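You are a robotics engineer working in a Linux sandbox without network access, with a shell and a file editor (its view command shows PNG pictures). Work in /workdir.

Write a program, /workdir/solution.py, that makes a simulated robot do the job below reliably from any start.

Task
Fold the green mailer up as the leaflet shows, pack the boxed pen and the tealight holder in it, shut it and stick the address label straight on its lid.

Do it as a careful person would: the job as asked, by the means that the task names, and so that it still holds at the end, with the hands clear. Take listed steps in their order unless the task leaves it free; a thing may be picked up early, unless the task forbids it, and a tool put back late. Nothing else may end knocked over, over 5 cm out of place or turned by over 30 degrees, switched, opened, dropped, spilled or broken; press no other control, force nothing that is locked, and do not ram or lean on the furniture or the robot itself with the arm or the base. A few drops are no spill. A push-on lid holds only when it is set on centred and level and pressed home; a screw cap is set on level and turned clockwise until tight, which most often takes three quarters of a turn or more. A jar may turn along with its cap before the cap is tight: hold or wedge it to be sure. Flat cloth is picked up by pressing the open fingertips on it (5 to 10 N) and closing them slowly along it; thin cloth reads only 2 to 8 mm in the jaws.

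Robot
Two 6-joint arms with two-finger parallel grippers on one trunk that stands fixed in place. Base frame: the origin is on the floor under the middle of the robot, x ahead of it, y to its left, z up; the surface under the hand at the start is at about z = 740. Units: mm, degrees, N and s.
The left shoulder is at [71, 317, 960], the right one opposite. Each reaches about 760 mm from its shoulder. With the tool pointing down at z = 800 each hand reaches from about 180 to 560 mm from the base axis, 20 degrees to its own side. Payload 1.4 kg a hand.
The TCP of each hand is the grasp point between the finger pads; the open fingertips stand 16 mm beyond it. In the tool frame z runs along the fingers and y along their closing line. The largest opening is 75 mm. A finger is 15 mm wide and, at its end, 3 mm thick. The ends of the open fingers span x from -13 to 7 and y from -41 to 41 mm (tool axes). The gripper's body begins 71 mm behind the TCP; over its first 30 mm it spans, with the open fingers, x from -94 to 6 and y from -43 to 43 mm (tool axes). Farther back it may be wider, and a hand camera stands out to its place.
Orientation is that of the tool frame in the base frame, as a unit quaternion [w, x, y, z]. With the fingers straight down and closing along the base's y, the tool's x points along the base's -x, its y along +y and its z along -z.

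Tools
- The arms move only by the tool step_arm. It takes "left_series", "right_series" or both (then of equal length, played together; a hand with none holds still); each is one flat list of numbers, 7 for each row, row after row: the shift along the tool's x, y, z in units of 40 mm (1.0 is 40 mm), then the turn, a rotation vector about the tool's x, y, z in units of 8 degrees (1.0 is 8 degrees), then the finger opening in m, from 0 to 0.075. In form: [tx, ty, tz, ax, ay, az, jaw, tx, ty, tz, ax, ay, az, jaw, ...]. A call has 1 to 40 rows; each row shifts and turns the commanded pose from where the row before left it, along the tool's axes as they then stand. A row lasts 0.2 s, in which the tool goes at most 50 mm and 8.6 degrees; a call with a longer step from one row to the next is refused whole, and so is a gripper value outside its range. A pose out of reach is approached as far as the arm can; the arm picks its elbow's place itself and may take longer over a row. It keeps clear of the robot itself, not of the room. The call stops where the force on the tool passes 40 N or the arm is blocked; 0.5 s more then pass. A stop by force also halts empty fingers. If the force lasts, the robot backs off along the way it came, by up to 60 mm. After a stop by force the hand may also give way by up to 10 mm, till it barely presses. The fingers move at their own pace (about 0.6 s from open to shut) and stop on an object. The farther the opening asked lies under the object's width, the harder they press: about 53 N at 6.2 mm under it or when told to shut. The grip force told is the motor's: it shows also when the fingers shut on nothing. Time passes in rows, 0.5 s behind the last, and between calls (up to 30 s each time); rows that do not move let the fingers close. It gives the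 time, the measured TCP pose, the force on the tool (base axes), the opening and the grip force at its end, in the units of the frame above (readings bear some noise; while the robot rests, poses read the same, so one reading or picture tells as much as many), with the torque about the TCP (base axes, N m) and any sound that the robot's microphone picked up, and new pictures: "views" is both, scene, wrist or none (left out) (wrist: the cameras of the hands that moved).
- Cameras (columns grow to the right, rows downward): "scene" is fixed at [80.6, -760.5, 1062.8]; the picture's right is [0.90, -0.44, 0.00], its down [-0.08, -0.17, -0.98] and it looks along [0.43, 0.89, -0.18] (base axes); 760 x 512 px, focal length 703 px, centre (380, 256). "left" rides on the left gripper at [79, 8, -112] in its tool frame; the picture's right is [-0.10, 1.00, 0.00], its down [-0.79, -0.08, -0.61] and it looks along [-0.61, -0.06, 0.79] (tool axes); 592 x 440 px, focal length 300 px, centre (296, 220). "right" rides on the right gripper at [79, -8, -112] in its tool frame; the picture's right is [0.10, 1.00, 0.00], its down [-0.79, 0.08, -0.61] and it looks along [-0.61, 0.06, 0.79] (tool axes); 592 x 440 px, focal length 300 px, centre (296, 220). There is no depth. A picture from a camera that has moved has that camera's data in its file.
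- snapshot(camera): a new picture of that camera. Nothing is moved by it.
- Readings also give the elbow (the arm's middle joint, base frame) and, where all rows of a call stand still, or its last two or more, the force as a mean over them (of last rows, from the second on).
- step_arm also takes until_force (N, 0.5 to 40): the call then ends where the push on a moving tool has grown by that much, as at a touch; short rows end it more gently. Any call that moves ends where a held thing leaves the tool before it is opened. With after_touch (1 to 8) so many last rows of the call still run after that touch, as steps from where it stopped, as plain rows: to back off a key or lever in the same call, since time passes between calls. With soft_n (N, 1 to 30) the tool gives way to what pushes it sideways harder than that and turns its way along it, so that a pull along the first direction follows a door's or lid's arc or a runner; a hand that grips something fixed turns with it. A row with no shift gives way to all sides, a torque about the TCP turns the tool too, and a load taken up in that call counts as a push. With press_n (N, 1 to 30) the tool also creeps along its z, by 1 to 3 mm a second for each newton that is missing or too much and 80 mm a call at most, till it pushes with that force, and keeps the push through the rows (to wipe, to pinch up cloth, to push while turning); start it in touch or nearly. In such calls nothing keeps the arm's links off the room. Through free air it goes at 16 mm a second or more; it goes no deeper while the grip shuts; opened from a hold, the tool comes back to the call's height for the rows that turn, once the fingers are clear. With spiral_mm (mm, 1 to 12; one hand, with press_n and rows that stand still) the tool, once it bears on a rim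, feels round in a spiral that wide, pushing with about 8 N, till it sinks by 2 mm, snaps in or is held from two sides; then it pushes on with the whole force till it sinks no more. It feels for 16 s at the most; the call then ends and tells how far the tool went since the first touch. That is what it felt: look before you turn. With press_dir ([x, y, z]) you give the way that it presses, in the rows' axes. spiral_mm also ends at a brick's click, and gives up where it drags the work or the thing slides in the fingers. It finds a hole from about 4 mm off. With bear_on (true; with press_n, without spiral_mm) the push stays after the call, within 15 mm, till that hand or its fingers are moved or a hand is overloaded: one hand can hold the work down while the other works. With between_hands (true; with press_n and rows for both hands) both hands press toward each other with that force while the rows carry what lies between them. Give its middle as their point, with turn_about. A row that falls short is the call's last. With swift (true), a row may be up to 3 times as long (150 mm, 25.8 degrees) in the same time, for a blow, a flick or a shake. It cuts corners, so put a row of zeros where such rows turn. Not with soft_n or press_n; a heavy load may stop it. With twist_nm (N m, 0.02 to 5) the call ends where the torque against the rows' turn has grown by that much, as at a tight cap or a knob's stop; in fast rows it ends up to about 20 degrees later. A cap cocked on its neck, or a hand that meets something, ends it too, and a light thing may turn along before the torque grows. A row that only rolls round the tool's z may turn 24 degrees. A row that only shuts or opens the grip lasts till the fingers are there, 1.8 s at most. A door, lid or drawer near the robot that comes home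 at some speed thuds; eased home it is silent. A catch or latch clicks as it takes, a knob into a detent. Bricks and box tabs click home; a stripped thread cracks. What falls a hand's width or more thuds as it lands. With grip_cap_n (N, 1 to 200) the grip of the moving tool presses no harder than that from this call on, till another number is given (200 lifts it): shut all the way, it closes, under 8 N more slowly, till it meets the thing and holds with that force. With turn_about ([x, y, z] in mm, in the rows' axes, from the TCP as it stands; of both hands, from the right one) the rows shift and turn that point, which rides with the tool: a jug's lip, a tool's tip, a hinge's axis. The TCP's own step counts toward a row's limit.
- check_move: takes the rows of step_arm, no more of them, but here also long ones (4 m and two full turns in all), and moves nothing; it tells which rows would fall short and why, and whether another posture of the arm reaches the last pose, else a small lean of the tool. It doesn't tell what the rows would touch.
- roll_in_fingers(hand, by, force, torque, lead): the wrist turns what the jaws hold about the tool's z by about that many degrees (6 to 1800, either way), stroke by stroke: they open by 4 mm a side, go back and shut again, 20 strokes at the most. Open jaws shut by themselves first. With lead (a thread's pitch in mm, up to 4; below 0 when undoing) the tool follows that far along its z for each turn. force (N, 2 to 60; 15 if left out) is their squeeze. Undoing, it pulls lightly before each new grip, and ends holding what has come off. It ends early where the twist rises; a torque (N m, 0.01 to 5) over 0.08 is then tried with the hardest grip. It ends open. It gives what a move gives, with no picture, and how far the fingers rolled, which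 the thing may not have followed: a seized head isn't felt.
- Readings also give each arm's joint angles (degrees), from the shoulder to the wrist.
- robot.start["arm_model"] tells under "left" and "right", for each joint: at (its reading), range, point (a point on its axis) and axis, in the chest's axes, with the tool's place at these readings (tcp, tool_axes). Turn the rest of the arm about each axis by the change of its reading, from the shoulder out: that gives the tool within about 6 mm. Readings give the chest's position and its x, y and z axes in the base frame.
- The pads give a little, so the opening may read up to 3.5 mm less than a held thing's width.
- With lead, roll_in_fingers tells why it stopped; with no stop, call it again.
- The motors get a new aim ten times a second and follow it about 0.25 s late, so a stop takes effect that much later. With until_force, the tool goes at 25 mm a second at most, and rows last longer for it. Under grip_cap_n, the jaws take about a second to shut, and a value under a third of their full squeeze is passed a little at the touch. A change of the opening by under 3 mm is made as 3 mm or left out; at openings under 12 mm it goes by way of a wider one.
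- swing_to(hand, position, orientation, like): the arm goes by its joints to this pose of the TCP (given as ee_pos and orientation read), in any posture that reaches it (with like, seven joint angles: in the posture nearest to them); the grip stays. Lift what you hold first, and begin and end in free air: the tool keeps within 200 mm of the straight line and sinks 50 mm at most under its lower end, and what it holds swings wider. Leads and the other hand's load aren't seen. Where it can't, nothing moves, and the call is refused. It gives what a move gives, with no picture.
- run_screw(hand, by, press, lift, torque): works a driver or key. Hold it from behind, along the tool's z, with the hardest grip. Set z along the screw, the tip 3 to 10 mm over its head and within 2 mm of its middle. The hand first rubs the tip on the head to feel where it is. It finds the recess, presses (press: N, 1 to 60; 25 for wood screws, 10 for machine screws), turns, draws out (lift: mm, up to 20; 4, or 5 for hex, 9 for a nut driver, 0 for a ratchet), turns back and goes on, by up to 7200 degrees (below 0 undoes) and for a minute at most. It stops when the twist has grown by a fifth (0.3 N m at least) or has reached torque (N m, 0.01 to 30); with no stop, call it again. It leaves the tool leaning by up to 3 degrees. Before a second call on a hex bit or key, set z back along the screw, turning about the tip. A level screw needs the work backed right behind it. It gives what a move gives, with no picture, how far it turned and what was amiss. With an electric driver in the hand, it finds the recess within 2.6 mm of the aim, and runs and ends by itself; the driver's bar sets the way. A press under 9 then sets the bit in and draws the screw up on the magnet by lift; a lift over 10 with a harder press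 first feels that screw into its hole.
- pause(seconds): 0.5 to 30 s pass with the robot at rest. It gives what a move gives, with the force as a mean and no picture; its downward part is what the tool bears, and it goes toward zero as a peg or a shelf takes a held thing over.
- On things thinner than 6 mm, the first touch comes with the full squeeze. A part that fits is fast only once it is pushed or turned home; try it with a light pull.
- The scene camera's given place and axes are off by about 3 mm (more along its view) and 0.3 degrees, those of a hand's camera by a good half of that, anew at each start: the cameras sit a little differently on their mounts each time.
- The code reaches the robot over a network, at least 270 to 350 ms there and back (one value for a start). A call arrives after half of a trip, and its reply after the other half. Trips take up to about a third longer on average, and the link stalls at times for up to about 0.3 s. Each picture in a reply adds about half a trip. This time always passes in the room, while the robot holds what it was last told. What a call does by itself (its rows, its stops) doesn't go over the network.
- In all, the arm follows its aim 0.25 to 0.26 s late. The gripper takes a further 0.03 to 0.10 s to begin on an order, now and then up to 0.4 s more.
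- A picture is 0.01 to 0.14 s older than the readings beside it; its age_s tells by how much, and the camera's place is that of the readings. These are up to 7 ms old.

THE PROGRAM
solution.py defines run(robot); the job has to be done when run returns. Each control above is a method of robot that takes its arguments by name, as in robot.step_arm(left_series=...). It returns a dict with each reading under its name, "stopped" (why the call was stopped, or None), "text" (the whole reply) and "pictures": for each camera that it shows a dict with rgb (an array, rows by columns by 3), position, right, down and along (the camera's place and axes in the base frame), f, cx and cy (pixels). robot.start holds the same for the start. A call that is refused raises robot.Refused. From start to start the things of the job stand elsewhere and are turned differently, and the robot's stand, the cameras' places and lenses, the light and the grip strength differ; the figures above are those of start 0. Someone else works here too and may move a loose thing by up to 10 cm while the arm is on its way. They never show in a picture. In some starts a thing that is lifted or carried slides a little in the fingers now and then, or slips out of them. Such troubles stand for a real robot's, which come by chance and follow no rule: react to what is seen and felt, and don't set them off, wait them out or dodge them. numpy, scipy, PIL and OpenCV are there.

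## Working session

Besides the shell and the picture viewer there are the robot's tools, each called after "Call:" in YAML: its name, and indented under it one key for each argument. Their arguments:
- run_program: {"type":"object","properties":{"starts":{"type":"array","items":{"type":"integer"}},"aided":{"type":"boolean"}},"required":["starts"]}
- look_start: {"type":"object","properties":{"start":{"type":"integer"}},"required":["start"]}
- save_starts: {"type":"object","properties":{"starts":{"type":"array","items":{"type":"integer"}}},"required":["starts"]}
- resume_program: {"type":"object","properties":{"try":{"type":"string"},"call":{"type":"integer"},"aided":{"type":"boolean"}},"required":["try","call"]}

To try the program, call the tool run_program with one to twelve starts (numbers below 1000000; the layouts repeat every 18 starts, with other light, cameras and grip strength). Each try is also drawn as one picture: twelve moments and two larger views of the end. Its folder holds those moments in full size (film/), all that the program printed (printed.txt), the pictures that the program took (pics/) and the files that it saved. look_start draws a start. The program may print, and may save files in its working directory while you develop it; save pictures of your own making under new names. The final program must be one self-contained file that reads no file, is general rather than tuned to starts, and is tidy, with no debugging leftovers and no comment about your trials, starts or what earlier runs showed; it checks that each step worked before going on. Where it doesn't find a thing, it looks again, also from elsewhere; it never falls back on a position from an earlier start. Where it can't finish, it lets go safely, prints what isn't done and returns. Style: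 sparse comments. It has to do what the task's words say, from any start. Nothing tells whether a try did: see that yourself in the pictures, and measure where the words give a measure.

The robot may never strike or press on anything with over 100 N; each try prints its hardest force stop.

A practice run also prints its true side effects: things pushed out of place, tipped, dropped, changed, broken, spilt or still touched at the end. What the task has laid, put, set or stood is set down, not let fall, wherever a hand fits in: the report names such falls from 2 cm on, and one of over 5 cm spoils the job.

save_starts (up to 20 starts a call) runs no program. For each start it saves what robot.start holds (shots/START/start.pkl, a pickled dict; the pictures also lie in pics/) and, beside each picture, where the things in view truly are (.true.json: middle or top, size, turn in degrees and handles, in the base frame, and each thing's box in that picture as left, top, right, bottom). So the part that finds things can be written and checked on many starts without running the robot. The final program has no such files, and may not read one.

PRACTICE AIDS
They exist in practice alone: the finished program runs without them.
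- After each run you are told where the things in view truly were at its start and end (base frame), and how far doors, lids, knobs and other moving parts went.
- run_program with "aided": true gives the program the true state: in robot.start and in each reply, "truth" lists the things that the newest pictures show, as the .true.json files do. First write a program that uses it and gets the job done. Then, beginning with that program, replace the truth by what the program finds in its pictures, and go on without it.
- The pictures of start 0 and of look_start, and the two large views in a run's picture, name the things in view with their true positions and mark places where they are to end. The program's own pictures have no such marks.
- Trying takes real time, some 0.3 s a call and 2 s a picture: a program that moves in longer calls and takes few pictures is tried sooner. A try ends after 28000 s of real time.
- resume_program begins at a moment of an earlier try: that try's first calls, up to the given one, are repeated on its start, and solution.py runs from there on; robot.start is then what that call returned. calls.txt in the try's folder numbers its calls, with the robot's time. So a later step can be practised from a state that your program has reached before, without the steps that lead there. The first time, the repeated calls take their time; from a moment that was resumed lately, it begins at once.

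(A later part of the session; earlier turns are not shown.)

```bash
cd /workdir && ls && wc -l src/*.py
```

```text
build.py
crop.py
dry.py
exp
mont.py
old
pics
runs
sees.py
sheet.py
shots
solution.py
src
start0
tmp
tr.py
   126 src/00_head.py
   148 src/10_kin.py
   109 src/20_card.py
   308 src/30_sight.py
    85 src/34_desk.py
    82 src/36_things.py
   283 src/40_rig.py
    95 src/45_plan.py
    91 src/50_look.py
   107 src/55_move.py
   169 src/60_walls.py
   175 src/65_sides.py
   148 src/70_pack.py
   146 src/75_shut.py
   170 src/80_label.py
    55 src/90_run.py
  2297 total
```

```bash
cd /workdir && cat src/00_head.py src/10_kin.py src/40_rig.py
```

```text
"""Folds the green mailer, packs the pen and the tealight holder, shuts it and labels it."""
import contextlib
import copy
import functools
import itertools
import re

import cv2
import numpy as np
from scipy import ndimage
from scipy.optimize import least_squares
from scipy.sparse.csgraph import dijkstra
from scipy.spatial.transform import Rotation

DESK = 740.0
UP, FREE = np.array([0.0, 0.0, 1.0]), np.zeros(3)


class Failed(Exception):
    pass


class FellShort(Failed):
    pass


def vec(*a):
    return np.array(a, float)


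def unit(v):
    return v / np.linalg.norm(v)


def wrap(a):
    return (a + 180.0) % 360.0 - 180.0


def cosd(a):
    return np.cos(np.radians(a))


def sind(a):
    return np.sin(np.radians(a))


def atan2d(y, x):
    return np.degrees(np.arctan2(y, x))


def rx(a):
    c, s = cosd(a), sind(a)
    return np.array([[1, 0, 0], [0, c, -s], [0, s, c]])


def ry(a):
    c, s = cosd(a), sind(a)
    return np.array([[c, 0, s], [0, 1, 0], [-s, 0, c]])


def rz(a):
    c, s = cosd(a), sind(a)
    return np.array([[c, -s, 0], [s, c, 0], [0, 0, 1]])


def rot(v):
    return cv2.Rodrigues(np.radians(np.asarray(v, float)))[0]


def rotvec(R):
    w = vec(R[2, 1] - R[1, 2], R[0, 2] - R[2, 0], R[1, 0] - R[0, 1]) / 2
    s, c = np.linalg.norm(w), (np.trace(R) - 1) / 2
    if c < -0.9:
        return np.degrees(Rotation.from_matrix(R).as_rotvec())
    return w * atan2d(s, c) / max(s, 1e-12)


def pose(p=(0, 0, 0), R=np.eye(3)):
    T = np.eye(4)
    T[:3, :3], T[:3, 3] = R, p
    return T


def inv(T):
    return pose(-T[:3, :3].T @ T[:3, 3], T[:3, :3].T)


def apply(T, P):
    return np.asarray(P, float) @ T[:3, :3].T + T[:3, 3]


def shifted(T, d):
    return pose(T[:3, 3] + d, T[:3, :3])


def blend(A, B, s):
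    turn = rot(s * rotvec(A[:3, :3].T @ B[:3, :3]))
    return pose(A[:3, 3] + s * (B[:3, 3] - A[:3, 3]), A[:3, :3] @ turn)


def apart(A, B):
    return np.linalg.norm(A[:3, 3] - B[:3, 3]), np.linalg.norm(rotvec(A[:3, :3].T @ B[:3, :3]))


def turn_about(point, turn):
    R = rot(turn)
    return pose(point - R @ np.asarray(point, float), R)


def grid(*axes):
    return np.stack(np.meshgrid(*axes, indexing='ij'), -1).reshape(-1, len(axes)).astype(float)


def ramp(x, table):
    """The row for x in a table whose first column rises."""
    table = np.array(table, float)
    return [np.interp(x, table[:, 0], column) for column in table.T[1:]]


def lying(place, z=DESK):
    """The frame, or frames, of something at x, y and yaw."""
    x, y, yaw = np.moveaxis(np.asarray(place, float), -1, 0)
    T = np.zeros(x.shape + (4, 4)) + pose(UP * z)
    T[..., 0, 3], T[..., 1, 3], T[..., 1, 0], T[..., 0, 1] = x, y, sind(yaw), -sind(yaw)
    T[..., 0, 0] = T[..., 1, 1] = cosd(yaw)
    return T
# ---------------------------------------------------------------- arm geometry

DOWN = np.diag([-1.0, 1.0, -1.0])
SIDE = {'left': 1, 'right': -1}
SHOULDER_Z = 960.0
UPPER, FORE, FORE_BEND = 264.0, np.hypot(245.0, 60.0), atan2d(60.0, 245.0)
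WRIST_TO_TCP = vec(44.0, 0.0, 166.3)
LIMITS = np.array([[-140, 140], [-88, 118], [14, 175], [-88, 88], [-88, 88], [-118, 118]], float)


def arm_base(side):
    return vec(60.0, 300.0 * SIDE[side], SHOULDER_Z)


def chain(side, q):
    """Tool pose, and a point and the axis of each joint."""
    R0 = rz(q[0])
    p0 = arm_base(side)
    p1 = p0 + R0 @ vec(20, 0, 0)
    p2 = p1 + R0 @ ry(q[1]) @ vec(0, 0, UPPER)
    p3 = p2 + R0 @ ry(q[1] + q[2] - 90) @ vec(245, 0, 60)
    R3 = R0 @ ry(q[1] + q[2] + q[3] - 180)
    p4 = p3 + R3 @ vec(0, 0, -74)
    R4 = R3 @ rx(q[4])
    R = R4 @ rz(q[5]) @ DOWN
    axes = np.array([UP, R0[:, 1], R0[:, 1], R0[:, 1], R3[:, 0], R4[:, 2]])
    return pose(p4 + R @ WRIST_TO_TCP, R), np.array([p0, p1, p2, p3, p4, p4]), axes


def solve_arm(side, T):
    """Joint angles for tool poses, and the least margin (degrees or half millimetres) to any limit."""
    x, y, z = np.moveaxis(T[..., :3, 3] - T[..., :3, :3] @ WRIST_TO_TCP - arm_base(side), -1, 0)
    yaw, M = atan2d(y, x), np.moveaxis(T[..., :3, :3] @ DOWN, (-2, -1), (0, 1))
    ahead, beside = cosd(yaw) * M[0] + sind(yaw) * M[1], cosd(yaw) * M[1] - sind(yaw) * M[0]
    pitch, spin = atan2d(ahead[2], M[2, 2]), atan2d(beside[0], beside[1])
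    roll = -np.degrees(np.arcsin(np.clip(beside[2], -1, 1)))
    r, h = np.hypot(x, y) - 20 + 74 * sind(pitch), z + 74 * cosd(pitch)
    d = np.hypot(r, h)
    bend = np.degrees(np.arccos(np.clip((d * d - UPPER ** 2 - FORE ** 2) / (2 * UPPER * FORE), -1, 1)))
    shoulder = atan2d(r, h) - atan2d(FORE * sind(bend), UPPER + FORE * cosd(bend))
    elbow = bend + FORE_BEND
    q = np.stack([yaw, shoulder, elbow, pitch + 180 - shoulder - elbow, roll, spin], -1)
    slack = np.minimum(q - LIMITS[:, 0], LIMITS[:, 1] - q)
    slack[..., 2] = np.minimum(LIMITS[2, 1] - elbow, (UPPER + FORE - d) / 2)
    return q, slack.min(-1)


# Errors of the readings: joint offsets, give under gravity, tool offset, base offset.
ERROR_SPREAD = vec(2, 2, 2, 3, 2, 2, .001, .1, .15, .5, .6, .1, 4, 4, 4, .5, .5, .5, 9, 9, 6, .7, .7, .7)


def true_pose(side, q, error):
    T, points, axes = chain(side, q)
    masses = ((1, (points[1] + points[2]) / 2, 1.3), (2, (points[2] + points[3]) / 2, 1.0),
              (3, (points[3] + points[4]) / 2, 0.45), (4, points[4], 0.4), (5, apply(T, (-40, 0, -90)), 0.7))
    torque = np.zeros(6)
    for last, centre, mass in masses:
        lever = centre - points[:last + 1]
        torque[:last + 1] += (axes[:last + 1, 1] * lever[:, 0] - axes[:last + 1, 0] * lever[:, 1]) * mass * 0.00981
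    base = pose(arm_base(side))
    mount = base @ pose(error[18:21], rot(error[21:24])) @ inv(base)
    return mount @ chain(side, q + error[:6] + error[6:12] * torque)[0] @ pose(error[12:15], rot(error[15:18]))


def joints_for(side, T, error):
    """The joint readings at which the tool is truly at T, and their margin."""
    aim = T
    for _ in range(3):
        aim = aim @ inv(true_pose(side, solve_arm(side, aim)[0], error)) @ T
    return solve_arm(side, aim)


def read_pose(reply, side):
    w, x, y, z = reply[side + '_orientation']
    return pose(reply[side + '_ee_pos'], Rotation.from_quat([x, y, z, w]).as_matrix())


# ---------------------------------------------------------------- shape of a hand

TIP = vec(0.0, 0.0, 16.5)
# Cuts through a finger: z, its two ends in x, its thickness.
FINGER = np.array([[16, -6, 6, 3], [0, -19, 6, 5], [-13, -31, 6, 7.5], [-35, -55, 6, 17], [-52, -88, 6, 23],
                   [-68, -94, 6, 23]], float)


def finger_points(jaw, sign):
    points = []
    for z in np.arange(16, -70, -7.0):
        back, front, thick = (np.interp(-z, -FINGER[:, 0], FINGER[:, k]) for k in (1, 2, 3))
        for x in np.linspace(back, front, 2 + int((front - back) / 14)):
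            points += [(x, sign * jaw / 2, z), (x, sign * (jaw / 2 + thick), z)]
    return np.array(points)


def rod(a, b, radius):
    count = 2 + int(np.linalg.norm(np.subtract(a, b), axis=-1).max() / max(radius, 10) * 1.2)
    line = np.linspace(a, b, count, axis=-2)
    return np.concatenate([line, np.full(line.shape[:-1] + (1,), radius)], -1)


def moved(T, balls):
    P = balls[..., :3] @ np.swapaxes(T[..., :3, :3], -1, -2) + T[..., None, :3, 3]
    return np.concatenate([P, np.broadcast_to(balls[..., 3:], P.shape[:-1] + (1,))], -1)


def between(A, B):
    """The least gap between two sets of balls."""
    P, Q = A[..., :3], B[..., :3]
    squares = (P * P).sum(-1)[..., None] + (Q * Q).sum(-1)[..., None, :] - 2 * P @ np.swapaxes(Q, -1, -2)
    return (np.sqrt(np.abs(squares)) - A[..., 3:] - B[..., None, :, 3]).min((-1, -2))


@functools.lru_cache(None)
def hand_parts(side, jaw):
    """Fingers, body, wrist, boom and camera as rows of balls (x, y, z, radius) in the tool frame."""
    fingers = [finger_points(jaw, sign) for sign in (1, -1)]
    body = grid(np.linspace(-86, -4, 6), np.linspace(-38, 38, 6), [-80])
    body = np.vstack([body, grid([-72, -16], [-34, 34], [-102])])
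    camera = (85, 8 * SIDE[side], -120)
    return [np.c_[f, np.zeros(len(f))] for f in fingers] + [
        np.c_[body, np.full(len(body), 11.0)], rod((-44, 0, -112), (-44, 0, -175), 33),
        rod((-15, 2 * SIDE[side], -128), camera, 7), rod(camera, camera, 17)]


def arm_parts(side, T, jaw):
    """The same for a pose or a stack of poses, then the wrist's motors, the forearm and the upper arm."""
    q = solve_arm(side, T)[0]

    def toward(angle):
        return np.stack([sind(angle) * cosd(q[..., 0]), sind(angle) * sind(q[..., 0]), cosd(angle)], -1)

    slope, pitch = q[..., 1] + q[..., 2], q[..., 1:4].sum(-1) - 180
    wrist, shoulder = T[..., :3, 3] - T[..., :3, :3] @ WRIST_TO_TCP, arm_base(side) + 20 * toward(0 * pitch + 90)
    bend, elbow = wrist + 74 * toward(pitch), shoulder + UPPER * toward(q[..., 1])
    near, far = wrist + 50 * toward(pitch + 90), wrist + 72 * toward(pitch + 90)
    return [moved(T, part) for part in hand_parts(side, round(jaw))] + [
        rod(near, far, 36), rod(near, bend, 30), rod(wrist, bend, 38),
        rod(bend, elbow + 40 * toward(slope) + 60 * toward(slope - 90), 36),
        joined([rod(elbow, shoulder, 46), rod(shoulder - 35 * UP, shoulder - 70 * UP, 46)])]


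def joined(parts):
    return np.concatenate(parts, -2)


def own_gap(parts):
    """How much nearer the robot lets a hand come to its own shoulder."""
    return between(joined(parts[:6]), parts[-1]) - 20
# ---------------------------------------------------------------- moving the arms

LAG = vec(0.15, 0.34, 0.25, 0.22, 0.2, 0.2)
STIFFNESS = vec(80, 80, 80, 30, 25, 25)
PARK = {side: pose((300, 340 * SIDE[side], 950), rz(-20 * SIDE[side]) @ ry(-10) @ DOWN) for side in SIDE}


def touch(point, R, x=0.0, y=0.0):
    """The pose that brings the fingertips, or a spot beside them, to a point."""
    return pose(np.asarray(point, float) - R @ (TIP + vec(x, y, 0)), R)


class Arm:
    def __init__(self, side, reply):
        self.side, self.jaw, self.load = side, 75.0, []
        self.reset(reply)

    def reset(self, reply):
        self.command = read_pose(reply, self.side)
        self.joints = solve_arm(self.side, self.command)[0]
        self.lean, self.trim, self.push, self.rests = np.zeros(6), np.zeros(6), np.zeros(3), 0.2

    def rested(self, reply):
        """Where the free hand comes to rest tells what pose the robot is really aiming at."""
        self.rests += 1
        expected, found = chain(self.side, self.joints + self.trim)[0], read_pose(reply, self.side)
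        nearer = blend(expected, found, max(0.15, 1 / self.rests, 1 - 3 / (apart(expected, found)[0] + 0.1)))
        self.command = nearer @ inv(expected) @ self.command

    def lead_in(self, steps):
        joints, jaw, push = steps[0]
        return [(self.joints + s * (joints - self.joints), jaw, s * push) for s in (0.25, 0.5, 0.75)] + steps

    def row(self, joints, jaw, push):
        """Rows that take the joints there, allowing for their friction and for a push on something."""
        self.lean = np.clip(self.lean + (joints - self.joints) / 0.15, -1, 1)
        self.trim *= np.exp(-np.abs(joints - self.joints) / 10)
        self.joints, self.jaw, self.push = joints, jaw, push
        T, points, axes = chain(self.side, joints)
        torque = np.cross(axes, apply(T, TIP) - points) @ push / 1000
        goal = chain(self.side, joints + self.lean * LAG + self.trim + np.degrees(torque / STIFFNESS))[0]
        step, self.command = inv(self.command) @ goal, goal
        return list(step[:3, 3] / 40) + list(rotvec(step[:3, :3]) / 8) + [np.clip(jaw, 0, 75) / 1000]


class Rig:
    """The robot, moved by true poses. A way is a list of stops: pose, jaw opening and push."""

    def __init__(self, robot):
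        self.robot, self.reply = robot, robot.start
        self.arms = {side: Arm(side, self.reply) for side in SIDE}
        self.track, self.desk, self.places, self.clicks = Tracker(), None, {}, 0
        self.holder = self.taken_at = self.slant = self.labelling = None

    def read_joints(self, side):
        return solve_arm(side, read_pose(self.reply, side))[0]

    def tool(self, side):
        return true_pose(side, self.read_joints(side), self.track.error(side))

    def aim(self, side):
        return true_pose(side, self.arms[side].joints, self.track.error(side))

    def gap(self, side):
        return self.reply[side + '_finger_gap']

    def parts(self, side):
        return arm_parts(side, self.tool(side), self.gap(side))

    def screens(self):
        """What may stand between a camera and the card, apart from the arms."""
        plinth = grid([100, 172], np.linspace(-520, 520, 27), [780, 872], [0])
        feeder = grid([-60, 60], [-43, 99], [0, FEEDER_TOP], [3])
        return [plinth] + [moved(lying(self.places[LABEL]), feeder) for _ in range(LABEL in self.places)]

    def views(self):
        views = [View(name, picture) for name, picture in self.reply.get('pictures', {}).items()]
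        for view in views:
            if view.name != 'scene':
                view.joints = self.read_joints(view.name)
                self.track.mount.setdefault(view.name, inv(read_pose(self.reply, view.name)) @ view.given)
            view.T = self.track.camera(view)
            for side in SIDE:
                view.hide(self.parts(side)[:3] if side == view.name else self.parts(side), view.clear)
            view.screened = view.clear.copy()
            view.hide(self.screens(), view.screened)
        return views

    def snap(self, *cameras):
        """Pictures from these cameras; those of the last move are used where there are any."""
        for camera in cameras:
            pictures = self.reply.get('pictures') or {}
            if camera not in pictures:
                self.reply = {**self.reply, 'pictures': {**pictures, **self.robot.snapshot(camera=camera)['pictures']}}
        return self.views()

    def play(self, steps, watch=False, views=None, **options):
        """Plays lists of (joints, jaw, push), one for each arm that moves, in the same time."""
        count = max(len(s) for s in steps.values())
        steps = {side: [s[k] for k in np.rint(np.linspace(0, len(s) - 1, count)).astype(int)] for side, s in steps.items()}
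        if self.holder and self.holder not in steps:
            arm = self.arms[self.holder]
            steps[self.holder] = [(arm.joints, arm.jaw, np.r_[-0.6 * push[:2], arm.push[2]])
                                  for _, _, push in steps[OTHER[self.holder]]]
        while count:
            series = {side + '_series': [float(n) for step in s[:40] for n in self.arms[side].row(*step)]
                      for side, s in steps.items()}
            if views and count <= 40:
                series['views'] = views
            try:
                self.reply = self.robot.step_arm(**series, **options)
                trouble = self.reply['stopped'] or 'short' in self.reply['text'] and 'a move fell short'
            except self.robot.Refused as refusal:
                trouble = str(refusal)
            self.clicks += 'click' in self.reply['text']
            if trouble:
                for side in steps:
                    self.arms[side].reset(self.reply)
                slip = re.search(r'row (\d+).*held thing left', trouble)
                if watch or not slip:
                    raise (FellShort if 'fell short' in trouble else Failed)(trouble)
                steps = {side: self.arms[side].lead_in(s[int(slip[1]) - 1:]) for side, s in steps.items()}
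            else:
                steps = {side: s[40:] for side, s in steps.items()}
            count = max(len(s) for s in steps.values())

    def line(self, side, way, speed=12.0):
        """Steps along straight lines through the stops of a way."""
        arm, error, offset = self.arms[side], self.track.error(side), pose(TIP)
        last, steps = (self.aim(side) @ offset, arm.jaw, arm.push), []
        for goal in [(T @ offset, jaw, vec(*push)) for T, jaw, push in way]:
            distance, angle = apart(last[0], goal[0])
            count = int(np.ceil(max(distance / speed, angle / 5, abs(goal[1] - last[1]) / 15,
                                    np.linalg.norm(goal[2] - last[2]) / 5, 1)))
            for s in np.arange(1, count + 1) / count:
                joints, margin = joints_for(side, blend(last[0], goal[0], s) @ inv(offset), error)
                if margin < 0.5:
                    raise Failed(f'the {side} arm does not reach there')
                steps.append((joints, last[1] + s * (goal[1] - last[1]), last[2] + s * (goal[2] - last[2])))
            last = goal
        return steps

    def move(self, side, way, speed=12.0, **options):
        self.play({side: self.line(side, way, speed)}, **options)

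    def grip(self, side, jaw, rows=3, **options):
        arm = self.arms[side]
        self.play({side: [(arm.joints, jaw, arm.push)] * rows}, **options)

    def let_go(self, side, jaw=30, back=0.0, up=0.0, **options):
        T, self.holder = self.aim(side), None if self.holder == side else self.holder
        away = shifted(T @ pose((0, 0, -back)), UP * up)
        self.move(side, [(T, max(jaw / 2, self.arms[side].jaw), FREE), (T, jaw, FREE), (away, jaw, FREE)], **options)

    def settle(self, side, within=1.0):
        """Takes up what friction has left between the aim and the free hand."""
        arm = self.arms[side]
        for _ in range(3):
            if np.linalg.norm(apply(self.tool(side), TIP) - apply(self.aim(side), TIP)) < within:
                return
            arm.trim += np.clip(arm.joints - self.read_joints(side), -1.5, 1.5) * 0.8
            self.play({side: [(arm.joints, arm.jaw, arm.push)]})

    def room(self, side, T, jaw):
        """The least distance of an arm from everything known, for a pose or a stack of poses."""
        parts = arm_parts(side, T, jaw)
        balls = joined(parts[:-1] + [moved(T, load) for load in self.arms[side].load])
        things = self.desk.distance(balls) if self.desk else block_distance(PLINTH, balls[..., :3]) - balls[..., 3]
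        gaps = [balls[..., 2] - balls[..., 3] - DESK, card_distance(self.track.frames(), balls), things]
        return np.min([np.min(gaps, 0).min(-1), between(balls, joined(self.parts(OTHER[side]))) - 14, own_gap(parts)], 0)

    def route(self, side, goal, jaw, berth):
        """Postures that take an arm to the goal through free air."""
        error, start = self.track.error(side), self.aim(side)
        last, margin = joints_for(side, goal, error)
        if margin < 0.5:
            raise Failed(f'the {side} arm does not reach there')
        ends = (start, self.room(side, start, self.arms[side].jaw)), (goal, self.room(side, goal, jaw))

        def spare(a, b):
            distance, angle = apart(chain(side, a)[0], chain(side, b)[0])
            T = np.array([true_pose(side, q, error) for q in np.linspace(a, b, 3 + int(max(distance / 18, angle / 8)))[1:]])
            need = [room - 2 + berth / 180 * np.linalg.norm(T[:, :3, 3] - E[:3, 3], axis=1) for E, room in ends]
            return (self.room(side, T, jaw) - np.minimum(np.min(need, 0), berth)).min()

        def retreats(T):
            away = unit(arm_base(side) - T[:3, 3])
            poses = [shifted(T, UP * 60), T @ pose((0, 0, -70)), shifted(T, UP * 130), T @ pose((0, 0, -140)),
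                     shifted(T, vec(0, SIDE[side] * 90, 90)), shifted(T, away * 90 + UP * 70)]
            return [q for q, margin in (joints_for(side, P, error) for P in poses) if margin > 1]

        nodes = [self.arms[side].joints, last, solve_arm(side, PARK[side])[0]] + retreats(start) + retreats(goal)
        weights, known = vec(6, 5, 4, 2, 2, 1), {}
        cost = np.array([[20 + np.linalg.norm((a - b) * weights) for b in nodes] for a in nodes])
        while True:
            before, path = dijkstra(cost, indices=0, return_predecessors=True)[1], [1]
            while path[0] != 0:
                path.insert(0, before[path[0]])
            fresh = [leg for leg in zip(path[:-1], path[1:]) if leg not in known]
            if not fresh:
                return [nodes[k] for k in path]
            for i, k in fresh:
                known[i, k] = known[k, i] = spare(nodes[i], nodes[k])
                cost[i, k] = cost[k, i] = cost[i, k] + (known[i, k] < 0) * (3000 - 500 * known[i, k])

    def travel(self, side, goal, jaw=None, pace=1.0, **options):
        """Where the robot keeps an arm from going on, it is tried with a wider berth."""
        jaw = self.arms[side].jaw if jaw is None else jaw
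        for berth in (18, 40, 70):
            postures, steps = self.route(side, goal, jaw, berth), []
            for a, b in zip(postures[:-1], postures[1:]):
                poses = [chain(side, q)[0] for q in np.linspace(a, b, 9)]
                distance, angle = 8 * np.max([apart(A, B) for A, B in zip(poses[:-1], poses[1:])], axis=0)
                count = int(np.ceil(max(distance / 40, angle / 7, 0.01) / pace))
                steps += [(q, jaw, FREE) for q in np.linspace(a, b, count + 1)[1:]]
            with contextlib.suppress(FellShort):
                self.play({side: steps + steps[-1:]}, **options)
                return self.arms[side].rested(self.reply)
        raise Failed(f'the {side} arm finds no way there')

    def park(self, *sides):
        for side in sides:
            if apart(self.aim(side), PARK[side])[0] > 40:
                self.travel(side, PARK[side])


def stance(camera, out=0.0, back=0.0):
    """Fingers down; the camera sticks out toward an angle, and the tool leans outward and back."""
    return rot((-back, out, 0)) @ rz(camera) @ rx(180)


def natural(side, point, lean, spin=0.0, inward=0.0):
    """The fingers at a point, pointing down and away from the shoulder."""
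    way = point - arm_base(side)
    return touch(point, rz(atan2d(way[1], way[0]) - inward * SIDE[side]) @ ry(-lean) @ rz(spin * SIDE[side]) @ DOWN)


def backed(stop, by, jaw):
    return stop[0] @ pose((0, 0, -by)), jaw, FREE


def raised(stop, by, jaw):
    return shifted(stop[0], UP * by), jaw, FREE


def mirrored(side, T):
    return vec(OUT[side], 1, 1, 1)[:, None] * T * vec(1, OUT[side], 1, 1)


class Hand:
    """A hand led in the mailer's frame as the right one would be; the left one does the mirror image."""

    def __init__(self, rig, side):
        self.rig, self.side = rig, side

    @property
    def other(self):
        return Hand(self.rig, OTHER[self.side])

    def travel(self, stop, **options):
        self.rig.travel(self.side, self.rig.track.M @ mirrored(self.side, stop[0]), stop[1], **options)

    def steps(self, way, speed=12.0, places=None):
        frames = lying([self.rig.track.place] * len(way) if places is None else places)
        return self.rig.line(self.side, [(M @ mirrored(self.side, T), jaw, M[:3, :3] @ (vec(OUT[self.side], 1, 1) * push))
                                         for M, (T, jaw, push) in zip(frames, way)], speed)

    def move(self, way, speed=12.0, places=None, **options):
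        """With places, the hand takes the mailer along to one for each stop."""
        self.rig.play({self.side: self.steps(way, speed, places)}, **options)
        if places is not None:
            self.rig.track.x[PLACE] = places[-1]

    def press(self, way, most, speed=6.0):
        """Goes on stop by stop till the hand pushes that hard."""
        for stop in way:
            self.move([stop], speed)
            if np.linalg.norm(self.rig.reply[self.side + '_wrist_force']) > most:
                return

    def check_hold(self, what, least=1.0):
        if self.rig.gap(self.side) < least:
            raise Failed(f'the {self.side} hand has not got the {what}')
```

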